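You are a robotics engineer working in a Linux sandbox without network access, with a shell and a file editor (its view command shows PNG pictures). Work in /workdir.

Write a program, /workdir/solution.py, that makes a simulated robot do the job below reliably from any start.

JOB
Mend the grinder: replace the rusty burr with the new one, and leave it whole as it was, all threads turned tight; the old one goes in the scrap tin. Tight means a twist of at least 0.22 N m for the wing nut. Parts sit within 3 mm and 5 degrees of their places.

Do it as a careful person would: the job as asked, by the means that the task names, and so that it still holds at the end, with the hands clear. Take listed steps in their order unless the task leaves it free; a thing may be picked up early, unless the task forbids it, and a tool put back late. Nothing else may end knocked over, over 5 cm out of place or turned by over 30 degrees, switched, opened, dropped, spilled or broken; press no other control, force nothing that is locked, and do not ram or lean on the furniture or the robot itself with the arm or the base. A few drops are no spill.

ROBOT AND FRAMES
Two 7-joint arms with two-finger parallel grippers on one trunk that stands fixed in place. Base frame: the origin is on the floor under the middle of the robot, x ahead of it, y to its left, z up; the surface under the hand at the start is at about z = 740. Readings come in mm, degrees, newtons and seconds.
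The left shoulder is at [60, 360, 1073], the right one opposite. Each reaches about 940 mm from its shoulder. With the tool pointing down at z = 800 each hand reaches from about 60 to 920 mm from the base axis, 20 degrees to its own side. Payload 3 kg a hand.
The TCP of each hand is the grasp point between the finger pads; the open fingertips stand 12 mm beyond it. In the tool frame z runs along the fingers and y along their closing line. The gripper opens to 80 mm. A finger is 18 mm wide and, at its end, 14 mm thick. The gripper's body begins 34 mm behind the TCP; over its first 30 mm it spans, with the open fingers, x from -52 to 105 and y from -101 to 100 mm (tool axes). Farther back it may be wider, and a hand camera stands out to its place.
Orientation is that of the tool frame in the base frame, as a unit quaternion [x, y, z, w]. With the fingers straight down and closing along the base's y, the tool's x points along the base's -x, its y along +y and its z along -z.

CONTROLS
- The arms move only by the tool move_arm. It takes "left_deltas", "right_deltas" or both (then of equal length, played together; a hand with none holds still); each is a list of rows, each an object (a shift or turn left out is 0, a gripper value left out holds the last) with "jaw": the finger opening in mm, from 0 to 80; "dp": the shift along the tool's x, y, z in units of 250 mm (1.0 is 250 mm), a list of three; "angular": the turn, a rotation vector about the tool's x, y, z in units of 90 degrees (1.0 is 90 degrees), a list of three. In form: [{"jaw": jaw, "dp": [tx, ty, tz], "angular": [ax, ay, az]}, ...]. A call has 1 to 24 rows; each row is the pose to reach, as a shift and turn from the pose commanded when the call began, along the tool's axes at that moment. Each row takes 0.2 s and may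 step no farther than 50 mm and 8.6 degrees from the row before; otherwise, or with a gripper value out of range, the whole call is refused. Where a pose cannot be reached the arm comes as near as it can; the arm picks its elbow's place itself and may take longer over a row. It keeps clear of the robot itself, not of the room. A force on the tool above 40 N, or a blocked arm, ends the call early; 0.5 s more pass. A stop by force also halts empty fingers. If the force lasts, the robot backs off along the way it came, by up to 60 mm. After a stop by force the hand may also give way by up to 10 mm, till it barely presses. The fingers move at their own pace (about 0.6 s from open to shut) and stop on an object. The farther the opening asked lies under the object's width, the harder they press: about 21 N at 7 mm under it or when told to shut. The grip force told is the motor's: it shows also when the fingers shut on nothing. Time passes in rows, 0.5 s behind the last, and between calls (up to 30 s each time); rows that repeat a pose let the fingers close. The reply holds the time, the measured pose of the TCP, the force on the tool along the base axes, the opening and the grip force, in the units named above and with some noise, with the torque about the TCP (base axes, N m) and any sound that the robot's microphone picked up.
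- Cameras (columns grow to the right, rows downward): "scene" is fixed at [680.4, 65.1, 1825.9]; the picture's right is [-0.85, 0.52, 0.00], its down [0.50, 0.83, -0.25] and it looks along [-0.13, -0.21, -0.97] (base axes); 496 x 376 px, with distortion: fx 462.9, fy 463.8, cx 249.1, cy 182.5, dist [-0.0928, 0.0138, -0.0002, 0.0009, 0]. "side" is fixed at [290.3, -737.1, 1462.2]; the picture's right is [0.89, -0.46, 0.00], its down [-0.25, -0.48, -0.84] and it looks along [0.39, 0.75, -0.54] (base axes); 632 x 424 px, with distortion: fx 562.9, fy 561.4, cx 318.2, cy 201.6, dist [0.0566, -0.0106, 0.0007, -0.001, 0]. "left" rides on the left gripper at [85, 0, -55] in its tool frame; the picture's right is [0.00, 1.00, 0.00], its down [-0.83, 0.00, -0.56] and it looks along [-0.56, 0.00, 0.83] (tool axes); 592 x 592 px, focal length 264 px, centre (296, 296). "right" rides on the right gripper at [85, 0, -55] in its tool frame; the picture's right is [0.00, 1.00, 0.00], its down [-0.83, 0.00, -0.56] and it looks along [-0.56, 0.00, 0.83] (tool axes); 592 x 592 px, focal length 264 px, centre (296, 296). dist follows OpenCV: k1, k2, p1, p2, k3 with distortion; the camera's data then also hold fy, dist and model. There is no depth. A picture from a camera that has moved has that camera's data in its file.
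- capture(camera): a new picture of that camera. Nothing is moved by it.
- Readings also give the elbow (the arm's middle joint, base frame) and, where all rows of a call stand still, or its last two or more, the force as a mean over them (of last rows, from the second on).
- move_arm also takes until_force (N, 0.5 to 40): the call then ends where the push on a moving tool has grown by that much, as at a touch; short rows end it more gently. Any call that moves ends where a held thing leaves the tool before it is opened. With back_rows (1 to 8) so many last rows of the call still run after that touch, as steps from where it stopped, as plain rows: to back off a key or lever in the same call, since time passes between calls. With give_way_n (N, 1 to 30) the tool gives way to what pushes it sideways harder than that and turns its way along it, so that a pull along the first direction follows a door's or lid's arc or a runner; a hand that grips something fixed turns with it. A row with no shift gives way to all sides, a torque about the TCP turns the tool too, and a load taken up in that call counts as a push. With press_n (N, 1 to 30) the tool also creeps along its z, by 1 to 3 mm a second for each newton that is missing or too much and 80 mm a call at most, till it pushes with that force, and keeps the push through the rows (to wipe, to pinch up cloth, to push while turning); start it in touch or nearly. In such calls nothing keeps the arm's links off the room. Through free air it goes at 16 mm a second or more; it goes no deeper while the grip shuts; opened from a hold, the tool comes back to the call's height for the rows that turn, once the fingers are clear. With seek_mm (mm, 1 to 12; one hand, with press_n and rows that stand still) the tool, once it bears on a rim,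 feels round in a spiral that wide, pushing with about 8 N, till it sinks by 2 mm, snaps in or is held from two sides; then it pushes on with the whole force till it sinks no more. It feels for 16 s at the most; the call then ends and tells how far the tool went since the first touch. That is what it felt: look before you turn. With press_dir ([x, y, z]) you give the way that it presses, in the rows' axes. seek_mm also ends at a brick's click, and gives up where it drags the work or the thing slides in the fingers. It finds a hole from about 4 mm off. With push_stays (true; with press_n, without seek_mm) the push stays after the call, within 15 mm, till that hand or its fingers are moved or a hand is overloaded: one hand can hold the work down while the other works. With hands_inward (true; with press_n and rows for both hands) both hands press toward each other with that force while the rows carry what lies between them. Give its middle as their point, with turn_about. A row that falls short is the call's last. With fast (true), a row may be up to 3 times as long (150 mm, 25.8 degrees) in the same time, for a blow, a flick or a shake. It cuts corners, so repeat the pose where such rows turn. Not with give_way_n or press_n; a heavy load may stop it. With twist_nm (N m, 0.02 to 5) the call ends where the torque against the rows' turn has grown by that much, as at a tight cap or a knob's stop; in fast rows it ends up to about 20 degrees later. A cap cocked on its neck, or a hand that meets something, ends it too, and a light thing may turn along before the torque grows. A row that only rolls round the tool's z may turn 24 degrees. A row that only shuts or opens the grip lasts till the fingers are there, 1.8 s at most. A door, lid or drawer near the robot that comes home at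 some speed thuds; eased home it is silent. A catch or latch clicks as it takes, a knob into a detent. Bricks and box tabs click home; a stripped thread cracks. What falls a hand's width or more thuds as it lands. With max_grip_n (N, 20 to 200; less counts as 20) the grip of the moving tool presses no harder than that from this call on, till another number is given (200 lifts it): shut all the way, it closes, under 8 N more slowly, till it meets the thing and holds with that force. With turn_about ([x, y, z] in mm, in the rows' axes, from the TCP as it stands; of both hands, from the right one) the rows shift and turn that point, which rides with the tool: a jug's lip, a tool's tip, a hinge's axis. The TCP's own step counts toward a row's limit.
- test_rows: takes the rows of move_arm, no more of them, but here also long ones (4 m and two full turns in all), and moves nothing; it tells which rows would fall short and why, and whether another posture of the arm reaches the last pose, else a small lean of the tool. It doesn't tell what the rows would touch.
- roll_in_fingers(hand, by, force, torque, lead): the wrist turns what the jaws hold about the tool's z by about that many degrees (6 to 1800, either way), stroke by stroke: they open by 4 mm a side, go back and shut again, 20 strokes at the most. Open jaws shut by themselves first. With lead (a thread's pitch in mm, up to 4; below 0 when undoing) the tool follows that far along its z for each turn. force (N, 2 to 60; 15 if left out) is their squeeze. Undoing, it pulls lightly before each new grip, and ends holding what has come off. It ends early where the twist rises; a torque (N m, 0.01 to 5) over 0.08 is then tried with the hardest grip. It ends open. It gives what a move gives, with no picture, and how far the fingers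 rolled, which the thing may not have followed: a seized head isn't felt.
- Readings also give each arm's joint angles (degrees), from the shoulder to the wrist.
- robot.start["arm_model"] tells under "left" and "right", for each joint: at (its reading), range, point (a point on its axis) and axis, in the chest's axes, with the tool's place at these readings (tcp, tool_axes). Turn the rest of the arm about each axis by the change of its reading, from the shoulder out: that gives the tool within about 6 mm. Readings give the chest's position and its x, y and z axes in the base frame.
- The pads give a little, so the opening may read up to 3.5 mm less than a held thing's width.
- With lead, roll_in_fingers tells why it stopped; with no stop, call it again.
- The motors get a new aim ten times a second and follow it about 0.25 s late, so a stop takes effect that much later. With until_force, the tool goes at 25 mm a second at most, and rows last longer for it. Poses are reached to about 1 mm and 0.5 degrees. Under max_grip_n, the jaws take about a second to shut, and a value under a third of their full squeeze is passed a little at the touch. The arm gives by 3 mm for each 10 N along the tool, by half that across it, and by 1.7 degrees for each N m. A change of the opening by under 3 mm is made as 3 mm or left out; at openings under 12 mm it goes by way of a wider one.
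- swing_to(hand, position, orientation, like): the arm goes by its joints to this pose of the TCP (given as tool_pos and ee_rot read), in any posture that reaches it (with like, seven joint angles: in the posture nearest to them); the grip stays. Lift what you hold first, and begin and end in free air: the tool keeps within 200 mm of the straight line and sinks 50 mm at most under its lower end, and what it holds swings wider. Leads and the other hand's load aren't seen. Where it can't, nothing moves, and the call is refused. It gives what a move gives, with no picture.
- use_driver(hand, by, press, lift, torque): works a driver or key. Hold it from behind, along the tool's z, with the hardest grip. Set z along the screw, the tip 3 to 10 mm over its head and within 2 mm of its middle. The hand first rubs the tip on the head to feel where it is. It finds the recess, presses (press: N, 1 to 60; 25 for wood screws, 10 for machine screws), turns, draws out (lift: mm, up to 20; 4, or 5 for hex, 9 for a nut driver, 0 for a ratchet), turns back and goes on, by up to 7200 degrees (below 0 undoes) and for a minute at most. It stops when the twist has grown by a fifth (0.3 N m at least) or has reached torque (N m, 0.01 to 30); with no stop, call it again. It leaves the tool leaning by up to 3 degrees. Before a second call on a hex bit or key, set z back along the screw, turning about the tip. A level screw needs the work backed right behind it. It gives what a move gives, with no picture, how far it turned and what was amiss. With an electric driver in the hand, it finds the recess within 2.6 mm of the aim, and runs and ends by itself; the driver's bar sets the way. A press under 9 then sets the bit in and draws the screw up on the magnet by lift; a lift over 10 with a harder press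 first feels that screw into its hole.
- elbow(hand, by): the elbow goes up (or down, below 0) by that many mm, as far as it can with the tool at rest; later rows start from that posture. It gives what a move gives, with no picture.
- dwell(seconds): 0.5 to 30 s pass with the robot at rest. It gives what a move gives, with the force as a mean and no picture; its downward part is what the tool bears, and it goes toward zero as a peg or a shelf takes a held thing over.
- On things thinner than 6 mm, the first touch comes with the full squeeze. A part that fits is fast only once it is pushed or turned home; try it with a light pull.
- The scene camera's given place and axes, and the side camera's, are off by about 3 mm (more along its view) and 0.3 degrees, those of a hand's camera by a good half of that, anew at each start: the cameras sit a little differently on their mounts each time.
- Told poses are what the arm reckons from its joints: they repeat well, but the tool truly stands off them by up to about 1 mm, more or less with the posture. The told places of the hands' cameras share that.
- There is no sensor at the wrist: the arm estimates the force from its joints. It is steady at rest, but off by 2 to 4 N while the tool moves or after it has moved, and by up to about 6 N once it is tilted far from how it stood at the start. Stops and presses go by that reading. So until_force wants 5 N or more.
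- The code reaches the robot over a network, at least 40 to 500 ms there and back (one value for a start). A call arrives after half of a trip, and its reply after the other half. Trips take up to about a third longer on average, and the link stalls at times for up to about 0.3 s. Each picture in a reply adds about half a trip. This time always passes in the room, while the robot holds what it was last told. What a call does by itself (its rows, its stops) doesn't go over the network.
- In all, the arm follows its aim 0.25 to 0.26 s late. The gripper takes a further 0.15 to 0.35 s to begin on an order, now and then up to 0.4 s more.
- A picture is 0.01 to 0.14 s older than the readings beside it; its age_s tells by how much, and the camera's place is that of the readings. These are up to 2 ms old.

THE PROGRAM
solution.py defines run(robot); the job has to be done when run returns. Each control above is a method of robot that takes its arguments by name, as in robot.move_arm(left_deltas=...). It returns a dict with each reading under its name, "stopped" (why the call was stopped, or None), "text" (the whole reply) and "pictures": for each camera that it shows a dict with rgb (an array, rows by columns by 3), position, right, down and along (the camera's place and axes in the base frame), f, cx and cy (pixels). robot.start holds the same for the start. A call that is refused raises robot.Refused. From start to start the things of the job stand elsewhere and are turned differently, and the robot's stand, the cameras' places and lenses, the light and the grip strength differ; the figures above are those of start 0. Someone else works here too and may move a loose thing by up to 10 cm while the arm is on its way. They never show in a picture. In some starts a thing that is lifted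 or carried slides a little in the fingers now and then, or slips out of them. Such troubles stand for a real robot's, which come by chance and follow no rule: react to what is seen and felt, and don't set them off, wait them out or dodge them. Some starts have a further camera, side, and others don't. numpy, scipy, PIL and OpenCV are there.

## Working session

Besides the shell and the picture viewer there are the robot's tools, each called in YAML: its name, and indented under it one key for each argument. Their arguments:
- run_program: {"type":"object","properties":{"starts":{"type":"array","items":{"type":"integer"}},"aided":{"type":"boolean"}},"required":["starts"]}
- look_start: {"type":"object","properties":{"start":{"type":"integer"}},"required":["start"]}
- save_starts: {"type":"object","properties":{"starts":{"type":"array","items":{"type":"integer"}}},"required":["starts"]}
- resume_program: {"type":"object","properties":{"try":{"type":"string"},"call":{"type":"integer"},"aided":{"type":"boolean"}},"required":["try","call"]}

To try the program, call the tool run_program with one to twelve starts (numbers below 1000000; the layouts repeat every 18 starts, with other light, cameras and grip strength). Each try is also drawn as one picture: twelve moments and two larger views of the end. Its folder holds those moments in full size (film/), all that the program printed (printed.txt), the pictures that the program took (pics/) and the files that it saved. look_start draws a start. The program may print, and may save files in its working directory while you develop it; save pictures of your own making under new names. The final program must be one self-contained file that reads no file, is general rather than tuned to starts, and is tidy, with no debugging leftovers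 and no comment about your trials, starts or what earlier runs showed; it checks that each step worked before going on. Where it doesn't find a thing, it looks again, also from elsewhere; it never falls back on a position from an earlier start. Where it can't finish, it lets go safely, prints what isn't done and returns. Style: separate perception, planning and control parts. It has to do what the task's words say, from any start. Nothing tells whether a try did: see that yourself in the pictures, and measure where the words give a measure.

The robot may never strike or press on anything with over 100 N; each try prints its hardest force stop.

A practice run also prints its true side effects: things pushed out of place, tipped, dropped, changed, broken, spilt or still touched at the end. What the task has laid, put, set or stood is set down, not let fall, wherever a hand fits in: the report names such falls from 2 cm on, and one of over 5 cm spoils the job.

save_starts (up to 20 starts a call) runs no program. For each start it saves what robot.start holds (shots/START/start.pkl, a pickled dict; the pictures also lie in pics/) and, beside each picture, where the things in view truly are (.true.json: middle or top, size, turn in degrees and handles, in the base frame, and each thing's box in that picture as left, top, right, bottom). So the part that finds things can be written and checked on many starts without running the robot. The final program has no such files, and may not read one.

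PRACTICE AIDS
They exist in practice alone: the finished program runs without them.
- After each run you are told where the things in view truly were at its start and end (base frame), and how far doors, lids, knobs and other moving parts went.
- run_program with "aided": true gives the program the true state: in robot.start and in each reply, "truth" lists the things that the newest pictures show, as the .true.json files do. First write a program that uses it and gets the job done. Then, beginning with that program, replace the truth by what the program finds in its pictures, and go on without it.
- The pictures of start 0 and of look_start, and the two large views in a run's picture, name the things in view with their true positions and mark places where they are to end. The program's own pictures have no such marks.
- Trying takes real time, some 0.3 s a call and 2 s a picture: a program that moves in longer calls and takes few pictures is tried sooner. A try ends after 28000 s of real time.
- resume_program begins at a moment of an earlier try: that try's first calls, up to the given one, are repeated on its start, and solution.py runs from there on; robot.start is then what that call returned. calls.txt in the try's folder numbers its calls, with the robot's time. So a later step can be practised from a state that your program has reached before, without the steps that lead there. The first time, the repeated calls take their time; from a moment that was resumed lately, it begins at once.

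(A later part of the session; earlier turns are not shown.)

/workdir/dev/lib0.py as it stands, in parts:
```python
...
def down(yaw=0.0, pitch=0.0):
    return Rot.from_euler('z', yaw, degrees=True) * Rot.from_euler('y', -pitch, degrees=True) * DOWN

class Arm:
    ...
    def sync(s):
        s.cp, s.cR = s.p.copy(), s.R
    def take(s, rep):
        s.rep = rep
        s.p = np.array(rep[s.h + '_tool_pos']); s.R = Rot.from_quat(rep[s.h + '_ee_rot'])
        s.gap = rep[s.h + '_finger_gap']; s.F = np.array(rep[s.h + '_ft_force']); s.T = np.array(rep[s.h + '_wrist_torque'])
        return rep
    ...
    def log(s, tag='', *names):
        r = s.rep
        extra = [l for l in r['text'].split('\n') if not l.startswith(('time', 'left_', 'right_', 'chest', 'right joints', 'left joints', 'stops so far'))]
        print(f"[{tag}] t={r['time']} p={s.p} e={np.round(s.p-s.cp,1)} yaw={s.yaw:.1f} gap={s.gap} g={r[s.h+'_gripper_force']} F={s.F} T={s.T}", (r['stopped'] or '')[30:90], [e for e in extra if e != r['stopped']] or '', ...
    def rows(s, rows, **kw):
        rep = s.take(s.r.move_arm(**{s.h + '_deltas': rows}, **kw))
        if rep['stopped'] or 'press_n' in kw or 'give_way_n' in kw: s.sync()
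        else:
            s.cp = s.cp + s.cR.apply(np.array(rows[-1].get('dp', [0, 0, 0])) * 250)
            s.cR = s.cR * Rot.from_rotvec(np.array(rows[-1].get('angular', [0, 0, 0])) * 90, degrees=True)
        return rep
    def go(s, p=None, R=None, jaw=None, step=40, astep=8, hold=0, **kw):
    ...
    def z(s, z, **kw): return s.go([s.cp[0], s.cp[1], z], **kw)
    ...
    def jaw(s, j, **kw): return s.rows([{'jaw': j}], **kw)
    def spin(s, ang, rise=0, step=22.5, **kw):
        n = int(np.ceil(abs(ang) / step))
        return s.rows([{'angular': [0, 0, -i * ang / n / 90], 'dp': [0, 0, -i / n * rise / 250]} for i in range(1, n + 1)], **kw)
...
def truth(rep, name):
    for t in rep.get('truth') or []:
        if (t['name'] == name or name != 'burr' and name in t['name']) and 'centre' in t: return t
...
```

run_program:
  starts: [0,1,2]
  aided: true

```text
start 0: the program ran to its end; ended at 384 s after 245 calls; force stops 0; side effects: none; picture: runs/009_start0/film.png
truly, at the start (base frame, mm): burr middle [617.0, -82.0, 746.0], turned 121.0 degrees; grinder runner middle [670.0, -190.0, 861.0], turned -90.0 degrees; grinder bell middle [670.0, -190.0, 841.0], turned -90.0 degrees; grinder crank middle [670.0, -223.0, 916.0], turned -90.0 degrees; brass bush middle [670.0, -190.0, 909.0], turned -90.0 degrees; wing nut middle [670.0, -190.0, 924.0], turned -90.0 degrees; scrap tin top [597.0, 129.0, 744.0], turned -57.0 degrees; scrap tin middle [597.0, 129.0, 752.0], turned -57.0 degrees
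truly, at the end (base frame, mm): burr middle [671.0, -190.0, 811.0], turned 121.0 degrees; grinder runner middle [605.0, -413.0, 784.0], turned -88.0 degrees; grinder bell middle [489.0, -219.0, 781.0], turned -90.0 degrees; grinder crank middle [560.0, -502.0, 764.0], turned -90.0 degrees; brass bush middle [469.0, -390.0, 744.0], turned -90.0 degrees; wing nut middle [390.0, -390.0, 751.0], turned 93.0 degrees; rusty burr middle [597.0, 130.0, 750.0], turned -126.0 degrees; scrap tin top [597.0, 129.0, 744.0], turned -57.0 degrees; grinder leaflet middle [895.0, -189.0, 873.0], turned -78.0 degrees; scrap tin middle [597.0, 129.0, 752.0], turned -57.0 degrees
 121.0 tilt 0
[on] t=290.7 p=[ 670.6 -193.7  915.6] e=[-0.4  1.3  0.6] yaw=90.0 gap=53.8 g=21.2 F=[ 3.2 -0.3 -2.3] T=[0.01 0.1  0.18]   burr: [670.0, -190.0, 907.0] yaw 121.0 tilt 0
[seat] t=297.1 p=[ 671.  -194.2  819.1] e=[0. 0. 0.] yaw=90.0 gap=53.8 g=20.9 F=[4.1 0.7 0.7] T=[-0.18  0.11  0.24]  the force on the tool changed by as much as was asked; the   burr: [671.0, -190.0, 811.0] yaw 121.0 tilt 0
[take] t=312.7 p=[ 626.6 -413.8  827.6] e=[0.6 0.2 0.1] yaw=0.2 gap=0.0 g=16.9 F=[ 0.3 -0.5  2.7] T=[ 0.06 -0.01  0.08]   runner: [605.0, -413.0, 784.0] yaw -88.0 tilt 0
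[over] t=319.9 p=[ 715.   -38.1 1019.2] e=[-20.  -71.1   3.2] yaw=0.2 gap=0.0 g=16.5 F=[ 0.2 -0.3  0.2] T=[ 0.05 -0.09  0.06]  ['right hand out of reach, approached as far as the arm can: row 5 (row 5: joint 1 at its end (1 is at the shoulder); short by 35.0 mm and 0.0 degrees)'] runner: [605.0, -413.0, 784.0] yaw -88.0 tilt 0
[on] t=323.0 p=[ 714.7  -37.8 1003.9] e=[-20.3 -70.8   3.9] yaw=0.2 gap=0.0 g=15.8 F=[1.5 0.7 2.3] T=[-0.11  0.1   0.03]   runner: [605.0, -413.0, 784.0] yaw -88.0 tilt 0
[seat] t=329.8 p=[714.8 -37.8 901.7] e=[-20.2 -70.8   3.7] yaw=0.2 gap=0.0 g=16.5 F=[1.7 0.3 2. ] T=[-0.06  0.13  0.05]   runner: [605.0, -413.0, 784.0] yaw -88.0 tilt 0
[take] t=342.9 p=[ 468.1 -290.5  817.3] e=[-20.9 -71.5   4.3] yaw=90.0 gap=0.0 g=16.1 F=[3.7 0.5 2.1] T=[-0.1   0.15  0.24]   bell: [489.0, -219.0, 781.0] yaw -90.0 tilt 0
[over] t=349.3 p=[ 831.5 -232.8 1008.5] e=[-19.5 -71.8   3.5] yaw=90.1 gap=0.0 g=16.1 F=[ 2.7  0.1 -0.1] T=[-0.04 -0.12  0.16]   bell: [489.0, -219.0, 781.0] yaw -90.0 tilt 0
[seat] t=357.5 p=[ 831.  -232.6  922.6] e=[0. 0. 0.] yaw=90.0 gap=0.0 g=16.0 F=[3.1 1.7 2.3] T=[-0.29  0.02  0.26] : the force on the tool changed by as much as was asked; the  bell: [489.0, -219.0, 781.0] yaw -90.0 tilt 0
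[take] t=373.8 p=[ 564.4 -431.4  780.6] e=[ 4.4 37.3 27.6] yaw=-113.7 gap=0.0 g=16.3 F=[ 1.8 -0.2  3.4] T=[0.04 0.   0.07]   crank: [560.0, -502.0, 764.0] yaw -90.0 tilt 0
[over] t=379.5 p=[ 745.6 -288.5  955.6] e=[ -34.4 -377.2   15.6] yaw=-114.3 gap=0.0 g=16.3 F=[-0.4 -0.7  1.2] T=[ 0.15 -0.19  0.07]  ['right hand out of reach, approached as far as the arm can: row 1 (row 1: joint 7 at its end (1 is at the shoulder); short by 35.0 mm and 0.0 degrees)'] crank: [560.0, -502.0, 764.0] yaw -90.0 tilt 0
[seat] t=384.3 p=[ 738.8 -287.5  914.5] e=[ -41.2 -376.2   16.5] yaw=-114.3 gap=0.0 g=17.0 F=[0.5 0.8 2.8] T=[-0.06  0.01  0.  ]   crank: [560.0, -502.0, 764.0] yaw -90.0 tilt 0

start 1: the program ran to its end; ended at 701 s after 378 calls; force stops 1, the hardest at 40 N; side effects: none; picture: runs/009_start1/film.png
truly, at the start (base frame, mm): burr middle [673.0, -58.0, 746.0], turned -116.0 degrees; grinder runner middle [720.0, -190.0, 861.0], turned -90.0 degrees; grinder bell middle [720.0, -190.0, 841.0], turned -90.0 degrees; grinder crank middle [720.0, -223.0, 916.0], turned -90.0 degrees; brass bush middle [720.0, -190.0, 909.0], turned -90.0 degrees; wing nut middle [720.0, -190.0, 924.0], turned -90.0 degrees; scrap tin top [660.0, 109.0, 744.0], turned -93.0 degrees
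truly, at the end (base frame, mm): burr middle [673.0, -58.0, 746.0], turned -116.0 degrees; grinder runner middle [750.0, -420.0, 784.0], turned -90.0 degrees; grinder bell middle [721.0, -191.0, 841.0], turned -90.0 degrees; grinder crank middle [611.0, -503.0, 764.0], turned -90.0 degrees; brass bush middle [521.0, -392.0, 744.0], turned -90.0 degrees; wing nut middle [440.0, -389.0, 751.0], turned 94.0 degrees; rusty burr middle [664.0, 105.0, 750.0], turned -130.0 degrees; scrap tin top [662.0, 108.0, 744.0], turned -92.0 degrees; grinder leaflet middle [1024.0, -243.0, 873.0], turned -87.0 degrees
0, 764.0] yaw -90.0 tilt 0
[turn] t=610.3 p=[ 685.7 -412.8  923. ] e=[ -34.3 -222.8  -15.2] yaw=62.0 gap=0.0 g=23.6 F=[1.5 1.4 0.8] T=[-0.28  0.19 -0.1 ]   nut: [440.0, -389.0, 751.0] yaw 94.0 tilt 0 | crank: [611.0, -503.0, 764.0] yaw -90.0 tilt 0
[turn] t=620.4 p=[ 685.3 -412.9  921.3] e=[ -34.7 -222.9  -16.2] yaw=61.9 gap=0.0 g=24.1 F=[ 2.3  0.6 -1.5] T=[-0.04  0.44 -0.1 ]   nut: [440.0, -389.0, 751.0] yaw 94.0 tilt 0 | crank: [611.0, -503.0, 764.0] yaw -90.0 tilt 0
[turn] t=630.3 p=[ 685.4 -413.3  921.4] e=[ -34.6 -223.3  -15.3] yaw=62.0 gap=0.0 g=23.8 F=[3.  0.5 1. ] T=[-0.25  0.25 -0.21]   nut: [440.0, -389.0, 751.0] yaw 94.0 tilt 0 | crank: [611.0, -503.0, 764.0] yaw -90.0 tilt 0
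[turn] t=640.3 p=[ 685.  -412.8  920. ] e=[ -35.  -222.8  -16. ] yaw=61.6 gap=0.0 g=25.2 F=[ 0.7 -0.4  0.1] T=[-0.03  0.05  0.01]   nut: [440.0, -389.0, 751.0] yaw 94.0 tilt 0 | crank: [611.0, -503.0, 764.0] yaw -90.0 tilt 0
[turn] t=650.1 p=[ 685.2 -413.3  919.6] e=[ -34.8 -223.3  -15.6] yaw=61.6 gap=0.0 g=23.8 F=[ 4.3  0.1 -1.2] T=[-0.15  0.43 -0.07]   nut: [440.0, -389.0, 751.0] yaw 94.0 tilt 0 | crank: [611.0, -503.0, 764.0] yaw -90.0 tilt 0
[turn] t=660.9 p=[ 685.2 -413.4  918.6] e=[ -34.8 -223.4  -15.9] yaw=62.0 gap=0.0 g=25.5 F=[ 1.2 -0.9  0.3] T=[-0.01  0.19 -0.06]   nut: [440.0, -389.0, 751.0] yaw 94.0 tilt 0 | crank: [611.0, -503.0, 764.0] yaw -90.0 tilt 0
[turn] t=670.9 p=[ 684.9 -412.9  917.7] e=[ -35.1 -222.9  -16. ] yaw=61.9 gap=0.0 g=24.7 F=[ 1.6  1.8 -0.4] T=[-0.26  0.28  0.01]   nut: [440.0, -389.0, 751.0] yaw 94.0 tilt 0 | crank: [611.0, -503.0, 764.0] yaw -90.0 tilt 0
[turn] t=681.2 p=[ 684.8 -413.1  917.3] e=[ -35.2 -223.1  -15.7] yaw=61.6 gap=0.0 g=16.8 F=[ 1.6  0.4 -0.7] T=[ 0.02  0.36 -0.01]   nut: [440.0, -389.0, 751.0] yaw 94.0 tilt 0 | crank: [611.0, -503.0, 764.0] yaw -90.0 tilt 0
[turn] t=692.8 p=[ 684.6 -412.9  916. ] e=[ -35.4 -222.9  -16.2] yaw=61.8 gap=0.0 g=25.4 F=[ 2.2  0.3 -0.2] T=[-0.21  0.34 -0.13]   nut: [440.0, -389.0, 751.0] yaw 94.0 tilt 0 | crank: [611.0, -503.0, 764.0] yaw -90.0 tilt 0
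[rest] t=698.7 p=[ 684.8 -413.5  915.9] e=[ -35.2 -223.5  -16.3] yaw=-118.1 gap=58.3 g=0.1 F=[ 1.3 -0.1 -1.6] T=[-0.22  0.23 -0.06]   nut: [440.0, -389.0, 751.0] yaw 94.0 tilt 0 | crank: [611.0, -503.0, 764.0] yaw -90.0 tilt 0
[open] t=699.6 p=[ 684.8 -413.5  915.9] e=[ -35.2 -223.5  -16.3] yaw=-118.1 gap=58.3 g=0.0 F=[ 1.3  0.  -1.7] T=[-0.23  0.24 -0.07]   nut: [440.0, -389.0, 751.0] yaw 94.0 tilt 0 | crank: [611.0, -503.0, 764.0] yaw -90.0 tilt 0

start 2: the program ran to its end; ended at 448 s after 248 calls; force stops 4, the hardest at 45 N; side effects: pm burr old was dropped, not set down; picture: runs/009_start2/film.png
truly, at the start (base frame, mm): burr middle [587.0, -51.0, 746.0], turned 151.0 degrees; grinder runner middle [670.0, -140.0, 861.0], turned -90.0 degrees; grinder bell middle [670.0, -140.0, 841.0], turned -90.0 degrees; grinder crank middle [670.0, -173.0, 916.0], turned -90.0 degrees; brass bush middle [670.0, -140.0, 909.0], turned -90.0 degrees; wing nut middle [670.0, -140.0, 924.0], turned -90.0 degrees; scrap tin top [721.0, 159.0, 744.0], turned -110.0 degrees; scrap tin middle [721.0, 159.0, 752.0], turned -110.0 degrees
truly, at the end (base frame, mm): burr middle [670.0, -140.0, 811.0], turned 151.0 degrees; grinder runner middle [737.0, 198.0, 763.0], turned 124.0 degrees; grinder bell middle [670.0, -140.0, 841.0], turned -90.0 degrees; grinder crank middle [560.0, -452.0, 764.0], turned -90.0 degrees; brass bush middle [560.0, -419.0, 756.0], turned -90.0 degrees; wing nut middle [389.0, -341.0, 751.0], turned 93.0 degrees; rusty burr middle [675.0, -63.0, 753.0], turned -56.0 degrees; scrap tin top [731.0, 179.0, 744.0], turned -101.0 degrees; grinder leaflet middle [964.0, -56.0, 873.0], turned -101.0 degrees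; scrap tin middle [731.0, 179.0, 752.0], turned -101.0 degrees
69.7 -143.3  944.6] e=[-0.3  0.7 -0.4] yaw=90.2 gap=53.6 g=43.2 F=[-1.1  0.2 -1.3] T=[-0.07  0.18 -0.08]   burr: [670.0, -140.0, 936.0] yaw 151.0 tilt 0
[on] t=325.3 p=[ 669.7 -143.7  915.2] e=[-0.3  0.3  0.2] yaw=90.1 gap=53.6 g=43.9 F=[-1.3  0.1 -1.9] T=[-0.08  0.15  0.04]   burr: [670.0, -140.0, 907.0] yaw 151.0 tilt 0
[seat] t=332.3 p=[ 670.1 -143.5  819.5] e=[0. 0. 0.] yaw=90.0 gap=53.6 g=42.7 F=[-1.2 -0.4  0.7] T=[-0.03  0.25 -0.02]  the force on the tool changed by as much as was asked; the   burr: [670.0, -140.0, 811.0] yaw 151.0 tilt 0
[take] t=352.9 p=[727.6  66.9 806.9] e=[  -9.4 -131.1    0.4] yaw=-0.1 gap=0.0 g=33.4 F=[-0.4  0.4  0.9] T=[ 0.04 -0.03  0.18]   runner: [737.0, 198.0, 763.0] yaw 124.0 tilt 102
[over] t=360.9 p=[ 620.2 -490.5  876.8] e=[0.7 0.2 1.4] yaw=-0.1 gap=0.0 g=0.0 F=[-0.1 -0.3  0.9] T=[ 0.2   0.03 -0.07]   runner: [737.0, 198.0, 763.0] yaw 124.0 tilt 102
[on] t=381.4 p=[ 620.9 -489.9 1001.4] e=[1.4 0.8 1.4] yaw=-0.1 gap=0.0 g=0.1 F=[1.7 0.4 2.2] T=[-0.04  0.31 -0.09]   runner: [737.0, 198.0, 763.0] yaw 124.0 tilt 102
[seat] t=388.9 p=[ 620.7 -490.3  899.3] e=[1.2 0.4 1.3] yaw=-0.1 gap=0.0 g=0.0 F=[ 0.7 -1.   0.7] T=[0.3  0.06 0.  ]   runner: [737.0, 198.0, 763.0] yaw 124.0 tilt 102
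[take] t=402.4 p=[ 488.  -170.1  812.8] e=[ 0.  -0.1 -0.2] yaw=90.2 gap=53.9 g=42.5 F=[-0.6  0.   1. ] T=[-0.19  0.07 -0.13]   bell: [488.0, -170.0, 781.0] yaw -90.0 tilt 0
[over] t=408.9 p=[ 669.3 -139.  1004.9] e=[ 0.3  1.  -0.1] yaw=90.1 gap=53.9 g=43.2 F=[-1.7 -1.4 -0.4] T=[-0.13  0.06 -0.12]   bell: [670.0, -140.0, 973.0] yaw -90.0 tilt 0
[seat] t=419.3 p=[ 670.  -139.9  872.6] e=[0. 0. 0.] yaw=90.1 gap=53.9 g=42.4 F=[-0.9  0.6 -0.4] T=[-0.01  0.16  0.14] : the force on the tool changed by as much as was asked; the  bell: [670.0, -140.0, 841.0] yaw -90.0 tilt 0
[take] t=435.4 p=[ 551.2 -273.4  840.3] e=[ -8.8 145.3  87.3] yaw=-167.3 gap=0.0 g=30.0 F=[-0.6 -0.6  0.8] T=[0.16 0.05 0.14]   crank: [560.0, -452.0, 764.0] yaw -90.0 tilt 0
[over] t=441.9 p=[ 772.9 -328.9  953.7] e=[  -7.1 -467.6   13.7] yaw=-166.7 gap=0.0 g=30.8 F=[ 0.7 -1.1 -0.5] T=[ 0.21  0.08 -0.04]  ['right hand out of reach, approached as far as the arm can: row 1 (row 1: joint 1, 7 at its end (1 is at the shoulder); short by 37.0 mm and 0.0 degrees)'] crank: [560.0, -452.0, 764.0] yaw -90.0 tilt 0
[seat] t=447.6 p=[ 756.9 -318.8  916.3] e=[ -23.1 -457.5   18.3] yaw=-166.9 gap=0.0 g=30.3 F=[ 0.2 -1.2  0.4] T=[ 0.04 -0.02  0.04]   crank: [560.0, -452.0, 764.0] yaw -90.0 tilt 0
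```

```bash
cd /workdir; for s in 0 1 2; do echo == $s; head -20 runs/009_start$s/printed.txt | sed 's/ T=\[[^]]*\]//; s/the force on the tool changed by as much as was asked; the/TOUCH/; s/out of reach, approached as far as the arm can//; s/ g=[0-9.]*//'| cut -c1-230; done; du -sh runs; ls runs/009_start0 | tr '\n' ' '
```

```text
== 0
[pull] t=115.7 p=[ 670.4 -190.   947.5] e=[0.4 0.  0.5] yaw=179.8 gap=45.4 F=[-0.4  0.  -1.7]   nut: [670.0, -190.0, 936.0] yaw -87.0 tilt 0
[set] t=127.8 p=[ 389.6 -389.9  762.5] e=[0. 0. 0.] yaw=0.1 gap=45.4 F=[ 1.9 -0.9  0.9] : TOUCH  nut: [390.0, -390.0, 751.0] yaw 93.0 tilt 0
[set] t=149.1 p=[ 469.8 -389.8  753.4] e=[0. 0. 0.] yaw=-0.2 gap=27.4 F=[-0.3  1.5  1.6]  TOUCH   bush: [469.0, -390.0, 744.0] yaw -90.0 tilt 2
[set] t=170.0 p=[ 560.8 -470.1  752.7] e=[0. 0. 0.] yaw=-89.8 gap=28.7 F=[ 1.2 -0.2  2.2] : TOUCH  crank: [560.0, -503.0, 765.0] yaw -90.0 tilt 2
[bell] t=186.4 p=[ 670.3 -191.1  874.9] e=[ 0.3 -1.1  1.9] yaw=90.0 gap=53.8 F=[ 3.8  0.1 -0.5]   bell: [670.0, -190.0, 841.0] yaw -90.0 tilt 0
[-29.2, 38.2, 39.7, 111.6, 35.6, 39.7, -114.9]
[set] t=195.9 p=[ 489.9 -220.4  814.6] e=[0. 0. 0.] yaw=90.0 gap=53.8 F=[ 2.9 -0.1  0.4]  TOUCH   bell: [490.0, -219.0, 781.0] yaw -90.0 tilt 0
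[-40.4, 14.9, 47.1, 144.7, 63.1, 38.8, -140.0]
[set] t=215.4 p=[ 700.5 -420.3  828.6] e=[0. 0. 0.] yaw=-0.2 gap=16.9 F=[ 0.7 -0.7 -0.5]  TOUCH   runner: [700.0, -420.0, 784.0] yaw -90.0 tilt 1
[rusty] t=231.1 p=[ 669.5 -195.2  819.3] e=[-0.5 -1.2  0.3] yaw=89.8 gap=53.8 F=[ 5.5  0.4 -0.2]   rusty: [669.0, -190.0, 811.0] yaw -91.0 tilt 0
[-54.5, 74.8, 63.6, 110.4, -11.6, 33.4, -93.3]
[tin] t=244.9 p=[595.9 128.7 770.9] e=[0. 0. 0.] yaw=55.1 gap=53.8 F=[ 3.3  0.2 -0.7] : TOUCH  rusty: [596.0, 129.0, 761.0] yaw -125.0 tilt 23
[take] t=258.2 p=[616.5 -81.8 752.8] e=[-0.5  0.2  0.3] yaw=-70.0 gap=52.9 F=[ 0.6 -1.7  1. ]   burr: [616.0, -82.0, 747.0] yaw 121.0 tilt 0
[regrip] t=280.9 p=[ 489.7 -223.8  836.6] e=[-0.3  0.2 -0.4] yaw=90.0 gap=53.8 F=[ 2.4  1.9 -0.3]   burr: [490.0, -220.0, 829.0] yaw 121.0 tilt 0
[over] t=285.7 p=[ 670.3 -193.8  945.9] e=[-0.7  1.2  0.9] yaw=90.0 gap=53.8 F=[ 2.8  0.8 -0.3]   burr: [670.0, -190.0, 938.0] yaw 121.0 tilt 0
[on] t=290.7 p=[ 670.6 -193.7  915.6] e=[-0.4  1.3  0.6] yaw=90.0 gap=53.8 F=[ 3.2 -0.3 -2.3]   burr: [670.0, -190.0, 907.0] yaw 121.0 tilt 0
[seat] t=297.1 p=[ 671.  -194.2  819.1] e=[0. 0. 0.] yaw=90.0 gap=53.8 F=[4.1 0.7 0.7]  TOUCH   burr: [671.0, -190.0, 811.0] yaw 121.0 tilt 0
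[take] t=312.7 p=[ 626.6 -413.8  827.6] e=[0.6 0.2 0.1] yaw=0.2 gap=0.0 F=[ 0.3 -0.5  2.7]   runner: [605.0, -413.0, 784.0] yaw -88.0 tilt 0
[over] t=319.9 p=[ 715.   -38.1 1019.2] e=[-20.  -71.1   3.2] yaw=0.2 gap=0.0 F=[ 0.2 -0.3  0.2]  ['right hand : row 5 (row 5: joint 1 at its end (1 is at the shoulder); short by 35.0 mm and 0.0 degrees)'] runner: [605.0, -413.0, 
[on] t=323.0 p=[ 714.7  -37.8 1003.9] e=[-20.3 -70.8   3.9] yaw=0.2 gap=0.0 F=[1.5 0.7 2.3]   runner: [605.0, -413.0, 784.0] yaw -88.0 tilt 0
== 1
[pull] t=129.9 p=[ 719.9 -189.8  947.3] e=[-0.1  0.2  0.3] yaw=179.9 gap=45.2 F=[ 1.8  0.9 -1.4]   nut: [720.0, -190.0, 936.0] yaw -86.0 tilt 0
[set] t=143.2 p=[ 439.9 -389.3  763.2] e=[0. 0. 0.] yaw=-0.1 gap=45.2 F=[2.5 1.2 0.3] : TOUCH  nut: [440.0, -389.0, 751.0] yaw 94.0 tilt 0
[set] t=165.5 p=[ 520.4 -390.7  753.7] e=[0. 0. 0.] yaw=-0.1 gap=26.8 F=[ 1.3 -0.2  0.8] : TOUCH  bush: [521.0, -391.0, 744.0] yaw -89.0 tilt 2
[set] t=188.9 p=[ 610.4 -468.8  751.9] e=[0.4 1.2 3.9] yaw=-89.8 gap=28.6 F=[2.4 1.8 4.1]   crank: [611.0, -503.0, 764.0] yaw -90.0 tilt 1
[bell] t=208.0 p=[ 718.5 -188.8  873.5] e=[-1.5  1.2  0.5] yaw=90.2 gap=53.8 F=[ 2.   1.  -1.7]   bell: [719.0, -190.0, 841.0] yaw -90.0 tilt 0
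[-30.3, 47.7, 43.2, 100.6, 22.1, 41.6, -105.4]
[set] t=218.4 p=[ 539.4 -219.5  813.8] e=[0. 0. 0.] yaw=90.2 gap=54.0 F=[ 2.8  1.5 -0.2]  TOUCH   bell: [540.0, -220.0, 781.0] yaw -90.0 tilt 0
[-49.5, 27.1, 55.8, 137.8, 45.9, 32.3, -128.0]
[set] t=241.3 p=[ 749.7 -420.3  828.2] e=[0. 0. 0.] yaw=-0.1 gap=16.9 F=[ 2.1  0.5 -3.7] : TOUCH  runner: [750.0, -420.0, 784.0] yaw -90.0 tilt 0
[rusty] t=259.4 p=[ 718.9 -193.7  818.8] e=[-1.1  0.3 -0.2] yaw=90.0 gap=53.6 F=[ 4.   0.8 -1.8]   rusty: [719.0, -189.0, 811.0] yaw -91.0 tilt 0
[-46.1, 73.9, 60.6, 98.0, -4.0, 38.9, -97.8]
[tin] t=273.9 p=[661.2 103.6 763.7] e=[ 1.2 -5.4 -0.3] yaw=56.0 gap=53.5 F=[ 2.2 -0.5 -1.6]   rusty: [663.0, 105.0, 754.0] yaw -130.0 tilt 7
[take] t=287.5 p=[731.4 180.2 762.4] e=[ 58.4 238.2   9.9] yaw=48.3 gap=0.0 F=[0.  0.1 4. ]   burr: [673.0, -58.0, 746.0] yaw -116.0 tilt 0
[regrip] t=311.8 p=[631.5 132.5 845.8] e=[-41.5 194.5   8.8] yaw=171.2 gap=0.0 F=[ 2.4  1.5 -0.2]   burr: [673.0, -58.0, 746.0] yaw -116.0 tilt 0
[over] t=316.1 p=[577.1 119.7 942.4] e=[-189.9  441.7   -2.6] yaw=171.3 gap=0.0 F=[-1.1  1.7  0.1]  ['right hand : row 1 (row 1: the arm would meet the other arm; short by 35.0 mm and 0.0 degrees)'] burr: [673.0, -58.0, 746.0] yaw
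[on] t=321.6 p=[596.5 123.5 919.6] e=[-170.5  445.5    4.6] yaw=171.3 gap=0.0 F=[ 1.8  1.1 -0.3]   burr: [673.0, -58.0, 746.0] yaw -116.0 tilt 0
[seat] t=328.9 p=[661.6 136.1 841.7] e=[-105.4  458.1   29.7] yaw=171.3 gap=0.0 F=[ 2.4 -0.5 -2.4]   burr: [673.0, -58.0, 746.0] yaw -116.0 tilt 0
[take] t=345.6 p=[787.2 101.6 830.8] e=[ 37.2 521.6   3.3] yaw=69.0 gap=0.0 F=[0.1 1.7 0.1]   runner: [750.0, -420.0, 784.0] yaw -90.0 tilt 0
[over] t=353.1 p=[407.5 132.1 770.8] e=[0. 0. 0.] yaw=68.9 gap=9.2 F=[2.2 0.3 0. ]  the force on the tool passed its limit at 40 N (the reading  runner: [750.0, -420.0, 784.0] yaw -90.0 tilt 0
[on] t=389.5 p=[ 405.3  131.8 1000. ] e=[-2.2 -0.3  0. ] yaw=68.7 gap=0.0 F=[ 3.1 -0.6 -0.7]   runner: [750.0, -420.0, 784.0] yaw -90.0 tilt 0
== 2
[pull] t=128.9 p=[ 670.  -140.5  947.1] e=[ 0.  -0.5  0.1] yaw=-180.0 gap=45.1 F=[ 1.1 -0.8  0.5]   nut: [670.0, -141.0, 936.0] yaw -87.0 tilt 0
[set] t=142.3 p=[ 389.  -340.3  762.5] e=[0. 0. 0.] yaw=-0.0 gap=45.1 F=[ 1.1 -1.4  0.6] : TOUCH  nut: [389.0, -341.0, 751.0] yaw 93.0 tilt 0
[set] t=165.4 p=[ 469.7 -339.8  752.3] e=[0. 0. 0.] yaw=-0.0 gap=0.0 F=[ 0.7 -0.5  1.9] : TOUCH  bush: [670.0, -140.0, 910.0] yaw -90.0 tilt 5
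[set] t=188.3 p=[ 561.1 -420.5  755.8] e=[0. 0. 0.] yaw=-90.4 gap=28.5 F=[ 0.7 -0.3 -0.3]  TOUCH   crank: [561.0, -454.0, 767.0] yaw -91.0 tilt 4
[bell] t=207.2 p=[ 667.5 -139.6  875.7] e=[-2.5  0.4  2.7] yaw=90.4 gap=53.8 F=[-0.7 -0.3  0. ]   bell: [668.0, -140.0, 842.0] yaw -90.0 tilt 1
[-33.5, 45.1, 50.3, 112.0, 23.0, 32.6, -104.1]
[set] t=218.4 p=[ 487.9 -170.2  815.1] e=[0. 0. 0.] yaw=90.5 gap=53.8 F=[-1.8  0.   1.7] : TOUCH  bell: [488.0, -170.0, 781.0] yaw -90.0 tilt 0
[-102.0, -26.6, 114.2, 142.0, 89.8, 66.4, -145.3]
[set] t=240.6 p=[ 699.8 -369.9  822. ] e=[-0.2  0.1  0. ] yaw=-0.1 gap=0.0 F=[ 1.2 -1.8  2.5]   runner: [670.0, -140.0, 861.0] yaw -89.0 tilt 0
[rusty] t=259.1 p=[ 669.9 -143.6  819. ] e=[-0.1  0.4  0. ] yaw=90.0 gap=53.6 F=[-0.5  0.4  0.5]   rusty: [670.0, -140.0, 811.0] yaw -90.0 tilt 0
[-133.7, -53.6, 133.8, 103.7, 100.4, 84.0, -138.9]
[tin] t=272.0 p=[692.8 -51.7 905.9] e=[0. 0. 0.] yaw=74.6 gap=53.4 F=[-1.2 -0.2 -1.4]  TOUCH   rusty: [693.0, -51.0, 894.0] yaw -98.0 tilt 40
[take] t=288.5 p=[587.4 -50.  751.9] e=[ 0.4  1.  -0.6] yaw=-70.0 gap=52.6 F=[ 2.  -1.1  3.3]   burr: [588.0, -50.0, 747.0] yaw 151.0 tilt 0
[regrip] t=313.8 p=[ 486.7 -172.8  837. ] e=[-0.3  0.2  0. ] yaw=90.1 gap=53.6 F=[-1.1 -0.5  1.9]   burr: [487.0, -169.0, 829.0] yaw 151.0 tilt 0
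[over] t=319.8 p=[ 669.7 -143.3  944.6] e=[-0.3  0.7 -0.4] yaw=90.2 gap=53.6 F=[-1.1  0.2 -1.3]   burr: [670.0, -140.0, 936.0] yaw 151.0 tilt 0
[on] t=325.3 p=[ 669.7 -143.7  915.2] e=[-0.3  0.3  0.2] yaw=90.1 gap=53.6 F=[-1.3  0.1 -1.9]   burr: [670.0, -140.0, 907.0] yaw 151.0 tilt 0
[seat] t=332.3 p=[ 670.1 -143.5  819.5] e=[0. 0. 0.] yaw=90.0 gap=53.6 F=[-1.2 -0.4  0.7]  TOUCH   burr: [670.0, -140.0, 811.0] yaw 151.0 tilt 0
[take] t=352.9 p=[727.6  66.9 806.9] e=[  -9.4 -131.1    0.4] yaw=-0.1 gap=0.0 F=[-0.4  0.4  0.9]   runner: [737.0, 198.0, 763.0] yaw 124.0 tilt 102
[over] t=360.9 p=[ 620.2 -490.5  876.8] e=[0.7 0.2 1.4] yaw=-0.1 gap=0.0 F=[-0.1 -0.3  0.9]   runner: [737.0, 198.0, 763.0] yaw 124.0 tilt 102
[on] t=381.4 p=[ 620.9 -489.9 1001.4] e=[1.4 0.8 1.4] yaw=-0.1 gap=0.0 F=[1.7 0.4 2.2]   runner: [737.0, 198.0, 763.0] yaw 124.0 tilt 102
160M	runs
calls.txt d01_survey.pkl d02_survey.pkl d03_scene.pkl d04_fingers.pkl d05_fingers.pkl d06_whole.pkl d07_whole.pkl d08_whole.pkl d09_whole.pkl d10_whole.pkl d11_held_nut.pkl d12_table_nut.pkl d13_on_bush.pkl d14_held_bush.pkl d15_table_bush.pkl d16_on_crank.pkl d17_held_crank.pkl d18_table_crank.pkl d19_on_bell.pkl d20_held_bell.pkl d21_table_bell.pkl d22_on_runner.pkl d23_held_runner.pkl d24_table_runner.pkl d25_on_rusty.pkl d26_on_rusty.pkl d27_held_rusty.pkl d28_tin.pkl d29_far_burr.pkl d30_held_burr.pkl d31_stand.pkl d32_stand.pkl d33_over_burr.pkl d34_over2_burr.pkl d35_on_burr.pkl d36_far_runner.pkl d37_over_runner.pkl d38_over2_runner.pkl d39_far_bell.pkl d40_over_bell.pkl d41_over2_bell.pkl d42_low_bell.pkl d43_on_bell.pkl d44_far_crank.pkl d45_over_crank.pkl d46_over2_crank.pkl d47_low_crank.pkl film film.png pics printed.txt solution.py 
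```

```bash
cd /workdir; mkdir -p data; for s in 0 1 2; do mkdir -p data/$s; mv runs/009_start$s/d*.pkl data/$s/; done; cat > dev/e8.py <<'E'
def run(robot):
    a = Arm(robot, 'right')
    G = np.array(truth(robot.start, 'nut')['centre'])
    def sw(p, R, like):
        t = a.rep['time']; a.take(robot.swing_to(hand='right', position=list(p), orientation=list(R.as_quat()), like=like)); a.sync(); a.log('swing %.1f' % (a.rep['time'] - t)); print(a.rep['right_joint angles'])
    sw([G[0], G[1], 1000], down(90, 50), [-17, 35, 25, 100, 56, 48, -134])
    sw([G[0], G[1], 1000], down(0), [15, 12, 0, 110, 0, 58, 15])
    a.go([G[0], G[1], 980], down(0), jaw=58); a.z(935, step=15); a.jaw(0)
    def steps(n, d):
        out = []
        for k in range(n):
            w = {'angular': [0, 0, -d / 90]}; a.rows([w, w, w]); out.append(f"{a.yaw:.0f}/{truth(a.rep, 'nut')['yaw']:.0f}:{a.T[2]:.2f}")
            if 'heard' in a.rep['text'] or 'sound' in a.rep['text']: a.log('snd')
        print(' '.join(out))
    steps(12, 3); a.spin(60); a.log('loose', 'nut'); steps(4, -3)
    a.spin(-110, step=5, twist_nm=0.3); a.log('twist', 'nut'); a.rows([{}, {}, {}]); a.log('rest', 'nut'); print(a.rep['stopped'])
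    a.spin(-30, step=2, twist_nm=0.3); a.log('twist', 'nut')
    steps(25, -2); a.log('end', 'nut')
    a.jaw(58); a.z(980)
E
cat dev/lib0.py dev/e8.py > solution.py
```

```text
(no output)
```

run_program:
  starts: [0,2]
  aided: true

```text
start 0: the program ran to its end; ended at 73 s after 52 calls; force stops 0; side effects: none; picture: runs/010_start0/film.png
truly, at the start (base frame, mm): burr middle [617.0, -82.0, 746.0], turned 121.0 degrees; grinder runner middle [670.0, -190.0, 861.0], turned -90.0 degrees; grinder bell middle [670.0, -190.0, 841.0], turned -90.0 degrees; grinder crank middle [670.0, -223.0, 916.0], turned -90.0 degrees; brass bush middle [670.0, -190.0, 909.0], turned -90.0 degrees; wing nut middle [670.0, -190.0, 924.0], turned -90.0 degrees; scrap tin top [597.0, 129.0, 744.0], turned -57.0 degrees; scrap tin middle [597.0, 129.0, 752.0], turned -57.0 degrees
truly, at the end (base frame, mm): burr middle [617.0, -82.0, 746.0], turned 121.0 degrees; grinder runner middle [670.0, -190.0, 861.0], turned -90.0 degrees; grinder bell middle [670.0, -190.0, 841.0], turned -90.0 degrees; grinder crank middle [670.0, -223.0, 916.0], turned -90.0 degrees; brass bush middle [670.0, -189.0, 909.0], turned -90.0 degrees; wing nut middle [670.0, -190.0, 924.0], turned -83.0 degrees; scrap tin top [597.0, 129.0, 744.0], turned -57.0 degrees; grinder leaflet middle [876.0, -190.0, 873.0], turned -80.0 degrees; scrap tin middle [597.0, 129.0, 752.0], turned -57.0 degrees
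[swing 3.6] t=3.6 p=[ 669.8 -189.5 1000.1] e=[0. 0. 0.] yaw=90.1 gap=80.0 g=0.1 F=[ 1.3 -0.4  0.3] T=[-0.01 -0.12  0.1 ]   
[-6.6, 20.0, 12.1, 109.4, 55.2, 61.0, -118.2]
[swing 3.9] t=7.5 p=[ 670.4 -190.1 1000.2] e=[0. 0. 0.] yaw=0.1 gap=80.0 g=0.1 F=[-0.2  0.7 -0.3] T=[-0.17 -0.1   0.08]   
[18.8, 18.4, -3.6, 104.6, 1.5, 56.9, 14.5]
3/-88:-0.10 6/-84:-0.08 9/-81:-0.06 12/-78:0.05 15/-75:0.03 18/-72:0.02 21/-69:-0.06 24/-66:0.10 27/-63:0.09 30/-60:-0.03 33/-57:-0.04 36/-54:-0.11
[loose] t=27.5 p=[ 670.5 -190.2  935.1] e=[ 0.5 -0.2  0.1] yaw=96.0 gap=45.5 g=21.6 F=[ 2.7 -0.7 -0.1] T=[ 0.04 -0.33 -0.02]   nut: [670.0, -190.0, 924.0] yaw 6.0 tilt 0
93/3:0.03 90/0:0.05 87/-3:0.08 84/-6:0.16
[twist] t=37.4 p=[ 669.6 -189.4  934.4] e=[0. 0. 0.] yaw=-14.6 gap=45.5 g=20.3 F=[-0.4  0.3  0. ] T=[ 0.03 -0.03 -0.45] : the torque grew by the amount asked; the commanded pose is  nut: [670.0, -190.0, 924.0] yaw -104.0 tilt 0
[rest] t=38.6 p=[ 669.6 -189.4  934.4] e=[0. 0. 0.] yaw=-14.3 gap=45.5 g=20.8 F=[ 0.7  1.7 -0.5] T=[-0.26  0.15  0.01]   nut: [670.0, -190.0, 924.0] yaw -104.0 tilt 0
None
[twist] t=39.6 p=[ 669.6 -189.4  934.4] e=[0. 0. 0.] yaw=-15.1 gap=45.5 g=21.2 F=[ 1.   0.  -0.6] T=[ 0.24 -0.13 -0.44]  the torque grew by the amount asked; the commanded pose is   nut: [670.0, -190.0, 924.0] yaw -104.0 tilt 0
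-16/-105:0.15 -18/-106:0.37 -20/-107:0.21 -22/-107:0.12 -24/-107:0.22 -26/-107:-0.03 -28/-107:-0.02 -30/-107:0.10 -32/-107:-0.01 -34/-107:0.15 -36/-107:0.25 -38/-107:0.13 -40/-107:-0.16 -43/-107:-0.13 -45/-98:-0.33 -46/-98:-0.15 -48/-98:-0.29 -51/-98:-0.31 -52/-98:-0.29 -54/-83:-0.16 -56/-83:0.06 -58/-83:0.04 -60/-83:-0.05 -62/-83:0.00 -64/-83:-0.08
[end] t=70.6 p=[ 669.8 -188.8  934.6] e=[0.2 0.6 0.2] yaw=-64.1 gap=19.7 g=21.0 F=[3.4 4.4 2.5] T=[-0.09  0.12 -0.08]   nut: [670.0, -190.0, 924.0] yaw -83.0 tilt 0

start 2: the program ran to its end; ended at 84 s after 52 calls; force stops 0; side effects: none; picture: runs/010_start2/film.png
truly, at the start (base frame, mm): burr middle [587.0, -51.0, 746.0], turned 151.0 degrees; grinder runner middle [670.0, -140.0, 861.0], turned -90.0 degrees; grinder bell middle [670.0, -140.0, 841.0], turned -90.0 degrees; grinder crank middle [670.0, -173.0, 916.0], turned -90.0 degrees; brass bush middle [670.0, -140.0, 909.0], turned -90.0 degrees; wing nut middle [670.0, -140.0, 924.0], turned -90.0 degrees; scrap tin top [721.0, 159.0, 744.0], turned -110.0 degrees; scrap tin middle [721.0, 159.0, 752.0], turned -110.0 degrees
truly, at the end (base frame, mm): burr middle [587.0, -51.0, 746.0], turned 151.0 degrees; grinder runner middle [670.0, -140.0, 861.0], turned -90.0 degrees; grinder bell middle [670.0, -140.0, 841.0], turned -90.0 degrees; grinder crank middle [670.0, -173.0, 916.0], turned -90.0 degrees; brass bush middle [670.0, -140.0, 909.0], turned -90.0 degrees; wing nut middle [670.0, -140.0, 924.0], turned -84.0 degrees; scrap tin top [721.0, 159.0, 744.0], turned -110.0 degrees; grinder leaflet middle [964.0, -56.0, 873.0], turned -101.0 degrees; scrap tin middle [721.0, 159.0, 752.0], turned -110.0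 degrees
[swing 3.7] t=3.7 p=[ 670.  -139.9  999.9] e=[0. 0. 0.] yaw=90.0 gap=80.0 g=0.1 F=[ 0.  -1.5  0.9] T=[0.05 0.35 0.06]   
[-2.7, 20.9, 13.5, 108.6, 56.4, 56.9, -115.4]
[swing 4.2] t=7.9 p=[ 669.7 -139.5  999.9] e=[0. 0. 0.] yaw=0.3 gap=80.0 g=0.1 F=[-0.5 -1.3  0.9] T=[ 0.21 -0.07 -0.1 ]   
[21.7, 20.9, -2.1, 100.8, 1.1, 58.1, 18.9]
3/-87:-0.10 5/-84:-0.06 8/-81:0.07 12/-78:-0.11 15/-75:-0.08 18/-72:0.10 20/-69:-0.06 24/-66:0.02 27/-63:-0.02 30/-60:0.04 33/-57:0.02 36/-54:0.12
[loose] t=30.9 p=[ 669.7 -138.9  935.5] e=[-0.3  1.1  0.5] yaw=95.5 gap=45.0 g=42.4 F=[1.1 4.1 0.7] T=[ 0.23  0.13 -0.07]   nut: [670.0, -140.0, 924.0] yaw 6.0 tilt 0
93/3:-0.01 90/0:0.01 87/-3:-0.04 84/-6:-0.10
[twist] t=42.2 p=[ 669.7 -139.1  935. ] e=[0. 0. 0.] yaw=-1.7 gap=45.0 g=42.7 F=[3.5 1.8 1.3] T=[ 0.15  0.51 -0.05] : the torque grew by the amount asked; the commanded pose is  nut: [670.0, -140.0, 924.0] yaw -92.0 tilt 0
[rest] t=43.6 p=[ 669.7 -139.1  935. ] e=[0. 0. 0.] yaw=-1.7 gap=45.0 g=43.0 F=[2.7 0.9 1.2] T=[0.07 0.5  0.04]   nut: [670.0, -140.0, 924.0] yaw -92.0 tilt 0
None
[twist] t=45.2 p=[ 669.7 -139.1  935. ] e=[0. 0. 0.] yaw=-5.4 gap=45.0 g=42.8 F=[ 1.4 -1.  -0.8] T=[ 0.63 -0.01 -0.2 ]  the torque grew by the amount asked; the commanded pose is   nut: [670.0, -140.0, 924.0] yaw -95.0 tilt 0
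-7/-97:0.12 -9/-98:0.10 -11/-100:0.18 -13/-102:0.41 -15/-104:0.12 -16/-105:0.16 -19/-106:0.50 -21/-108:0.20 -22/-109:0.35 -24/-109:0.61 -26/-111:0.23 -29/-111:0.06 -30/-111:0.07 -33/-111:0.14 -35/-111:0.26 -37/-111:-0.02 -39/-111:-0.17 -41/-111:0.08 -43/-111:-0.01 -45/-111:-0.18 -48/-111:-0.60 -48/-78:-0.04 -50/-80:0.01 -52/-82:-0.04 -54/-84:0.03
[end] t=80.7 p=[ 668.5 -137.7  935.2] e=[0.1 0.  0. ] yaw=-53.7 gap=19.5 g=43.3 F=[-5.  -3.6  1.8] T=[-0.02  0.11  0.03]   nut: [670.0, -140.0, 924.0] yaw -84.0 tilt 0
```

```bash
cd /workdir; cat > dev/e9.py <<'E'
def run(robot):
    a = Arm(robot, 'right')
    G = np.array(truth(robot.start, 'nut')['centre'])
    a.go([G[0], G[1], 980], down(0), jaw=58); a.z(935, step=15); a.jaw(0)
    def rd(n=6):
        v = []
        for i in range(n):
            a.rows([{}, {}]); v.append(a.T[2])
            ex = [l for l in a.rep['text'].split('\n') if not l.startswith(('time', 'left', 'right', 'chest'))]
            if ex: print(ex)
        return f"{a.yaw:.0f}/{truth(a.rep, 'nut')['yaw']:.0f}/g{a.gap:.0f}:{np.mean(v):.2f}({np.std(v):.2f})"
    a.spin(90); a.log('loose', 'nut')
    if robot.start['right_tool_pos'][0] > 550:
        a.jaw(58); a.z(955); a.jaw(32); a.spin(90); a.z(934, step=10); a.log('between', 'nut')
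        a.spin(-100, step=8); out = [rd()]
        for k in range(24):
            a.spin(-3); out.append(rd())
            ex = [l for l in a.rep['text'].split('\n') if not l.startswith(('time', 'left', 'right', 'chest'))]
        print(' '.join(out))
        a.log('end', 'nut', 'bush', 'crank'); a.spin(30)
    else:
        a.take(robot.roll_in_fingers(hand='right', by=200, force=15, torque=0.3, lead=1.5)); a.sync(); a.log('roll', 'nut'); print(a.rep.keys())
        a.take(robot.dwell(seconds=2)); print(a.rep['text'][-600:])
    a.z(980); a.log('end', 'nut', 'bush', 'crank')
E
cat dev/lib0.py dev/e9.py > solution.py
```

```text
(no output)
```

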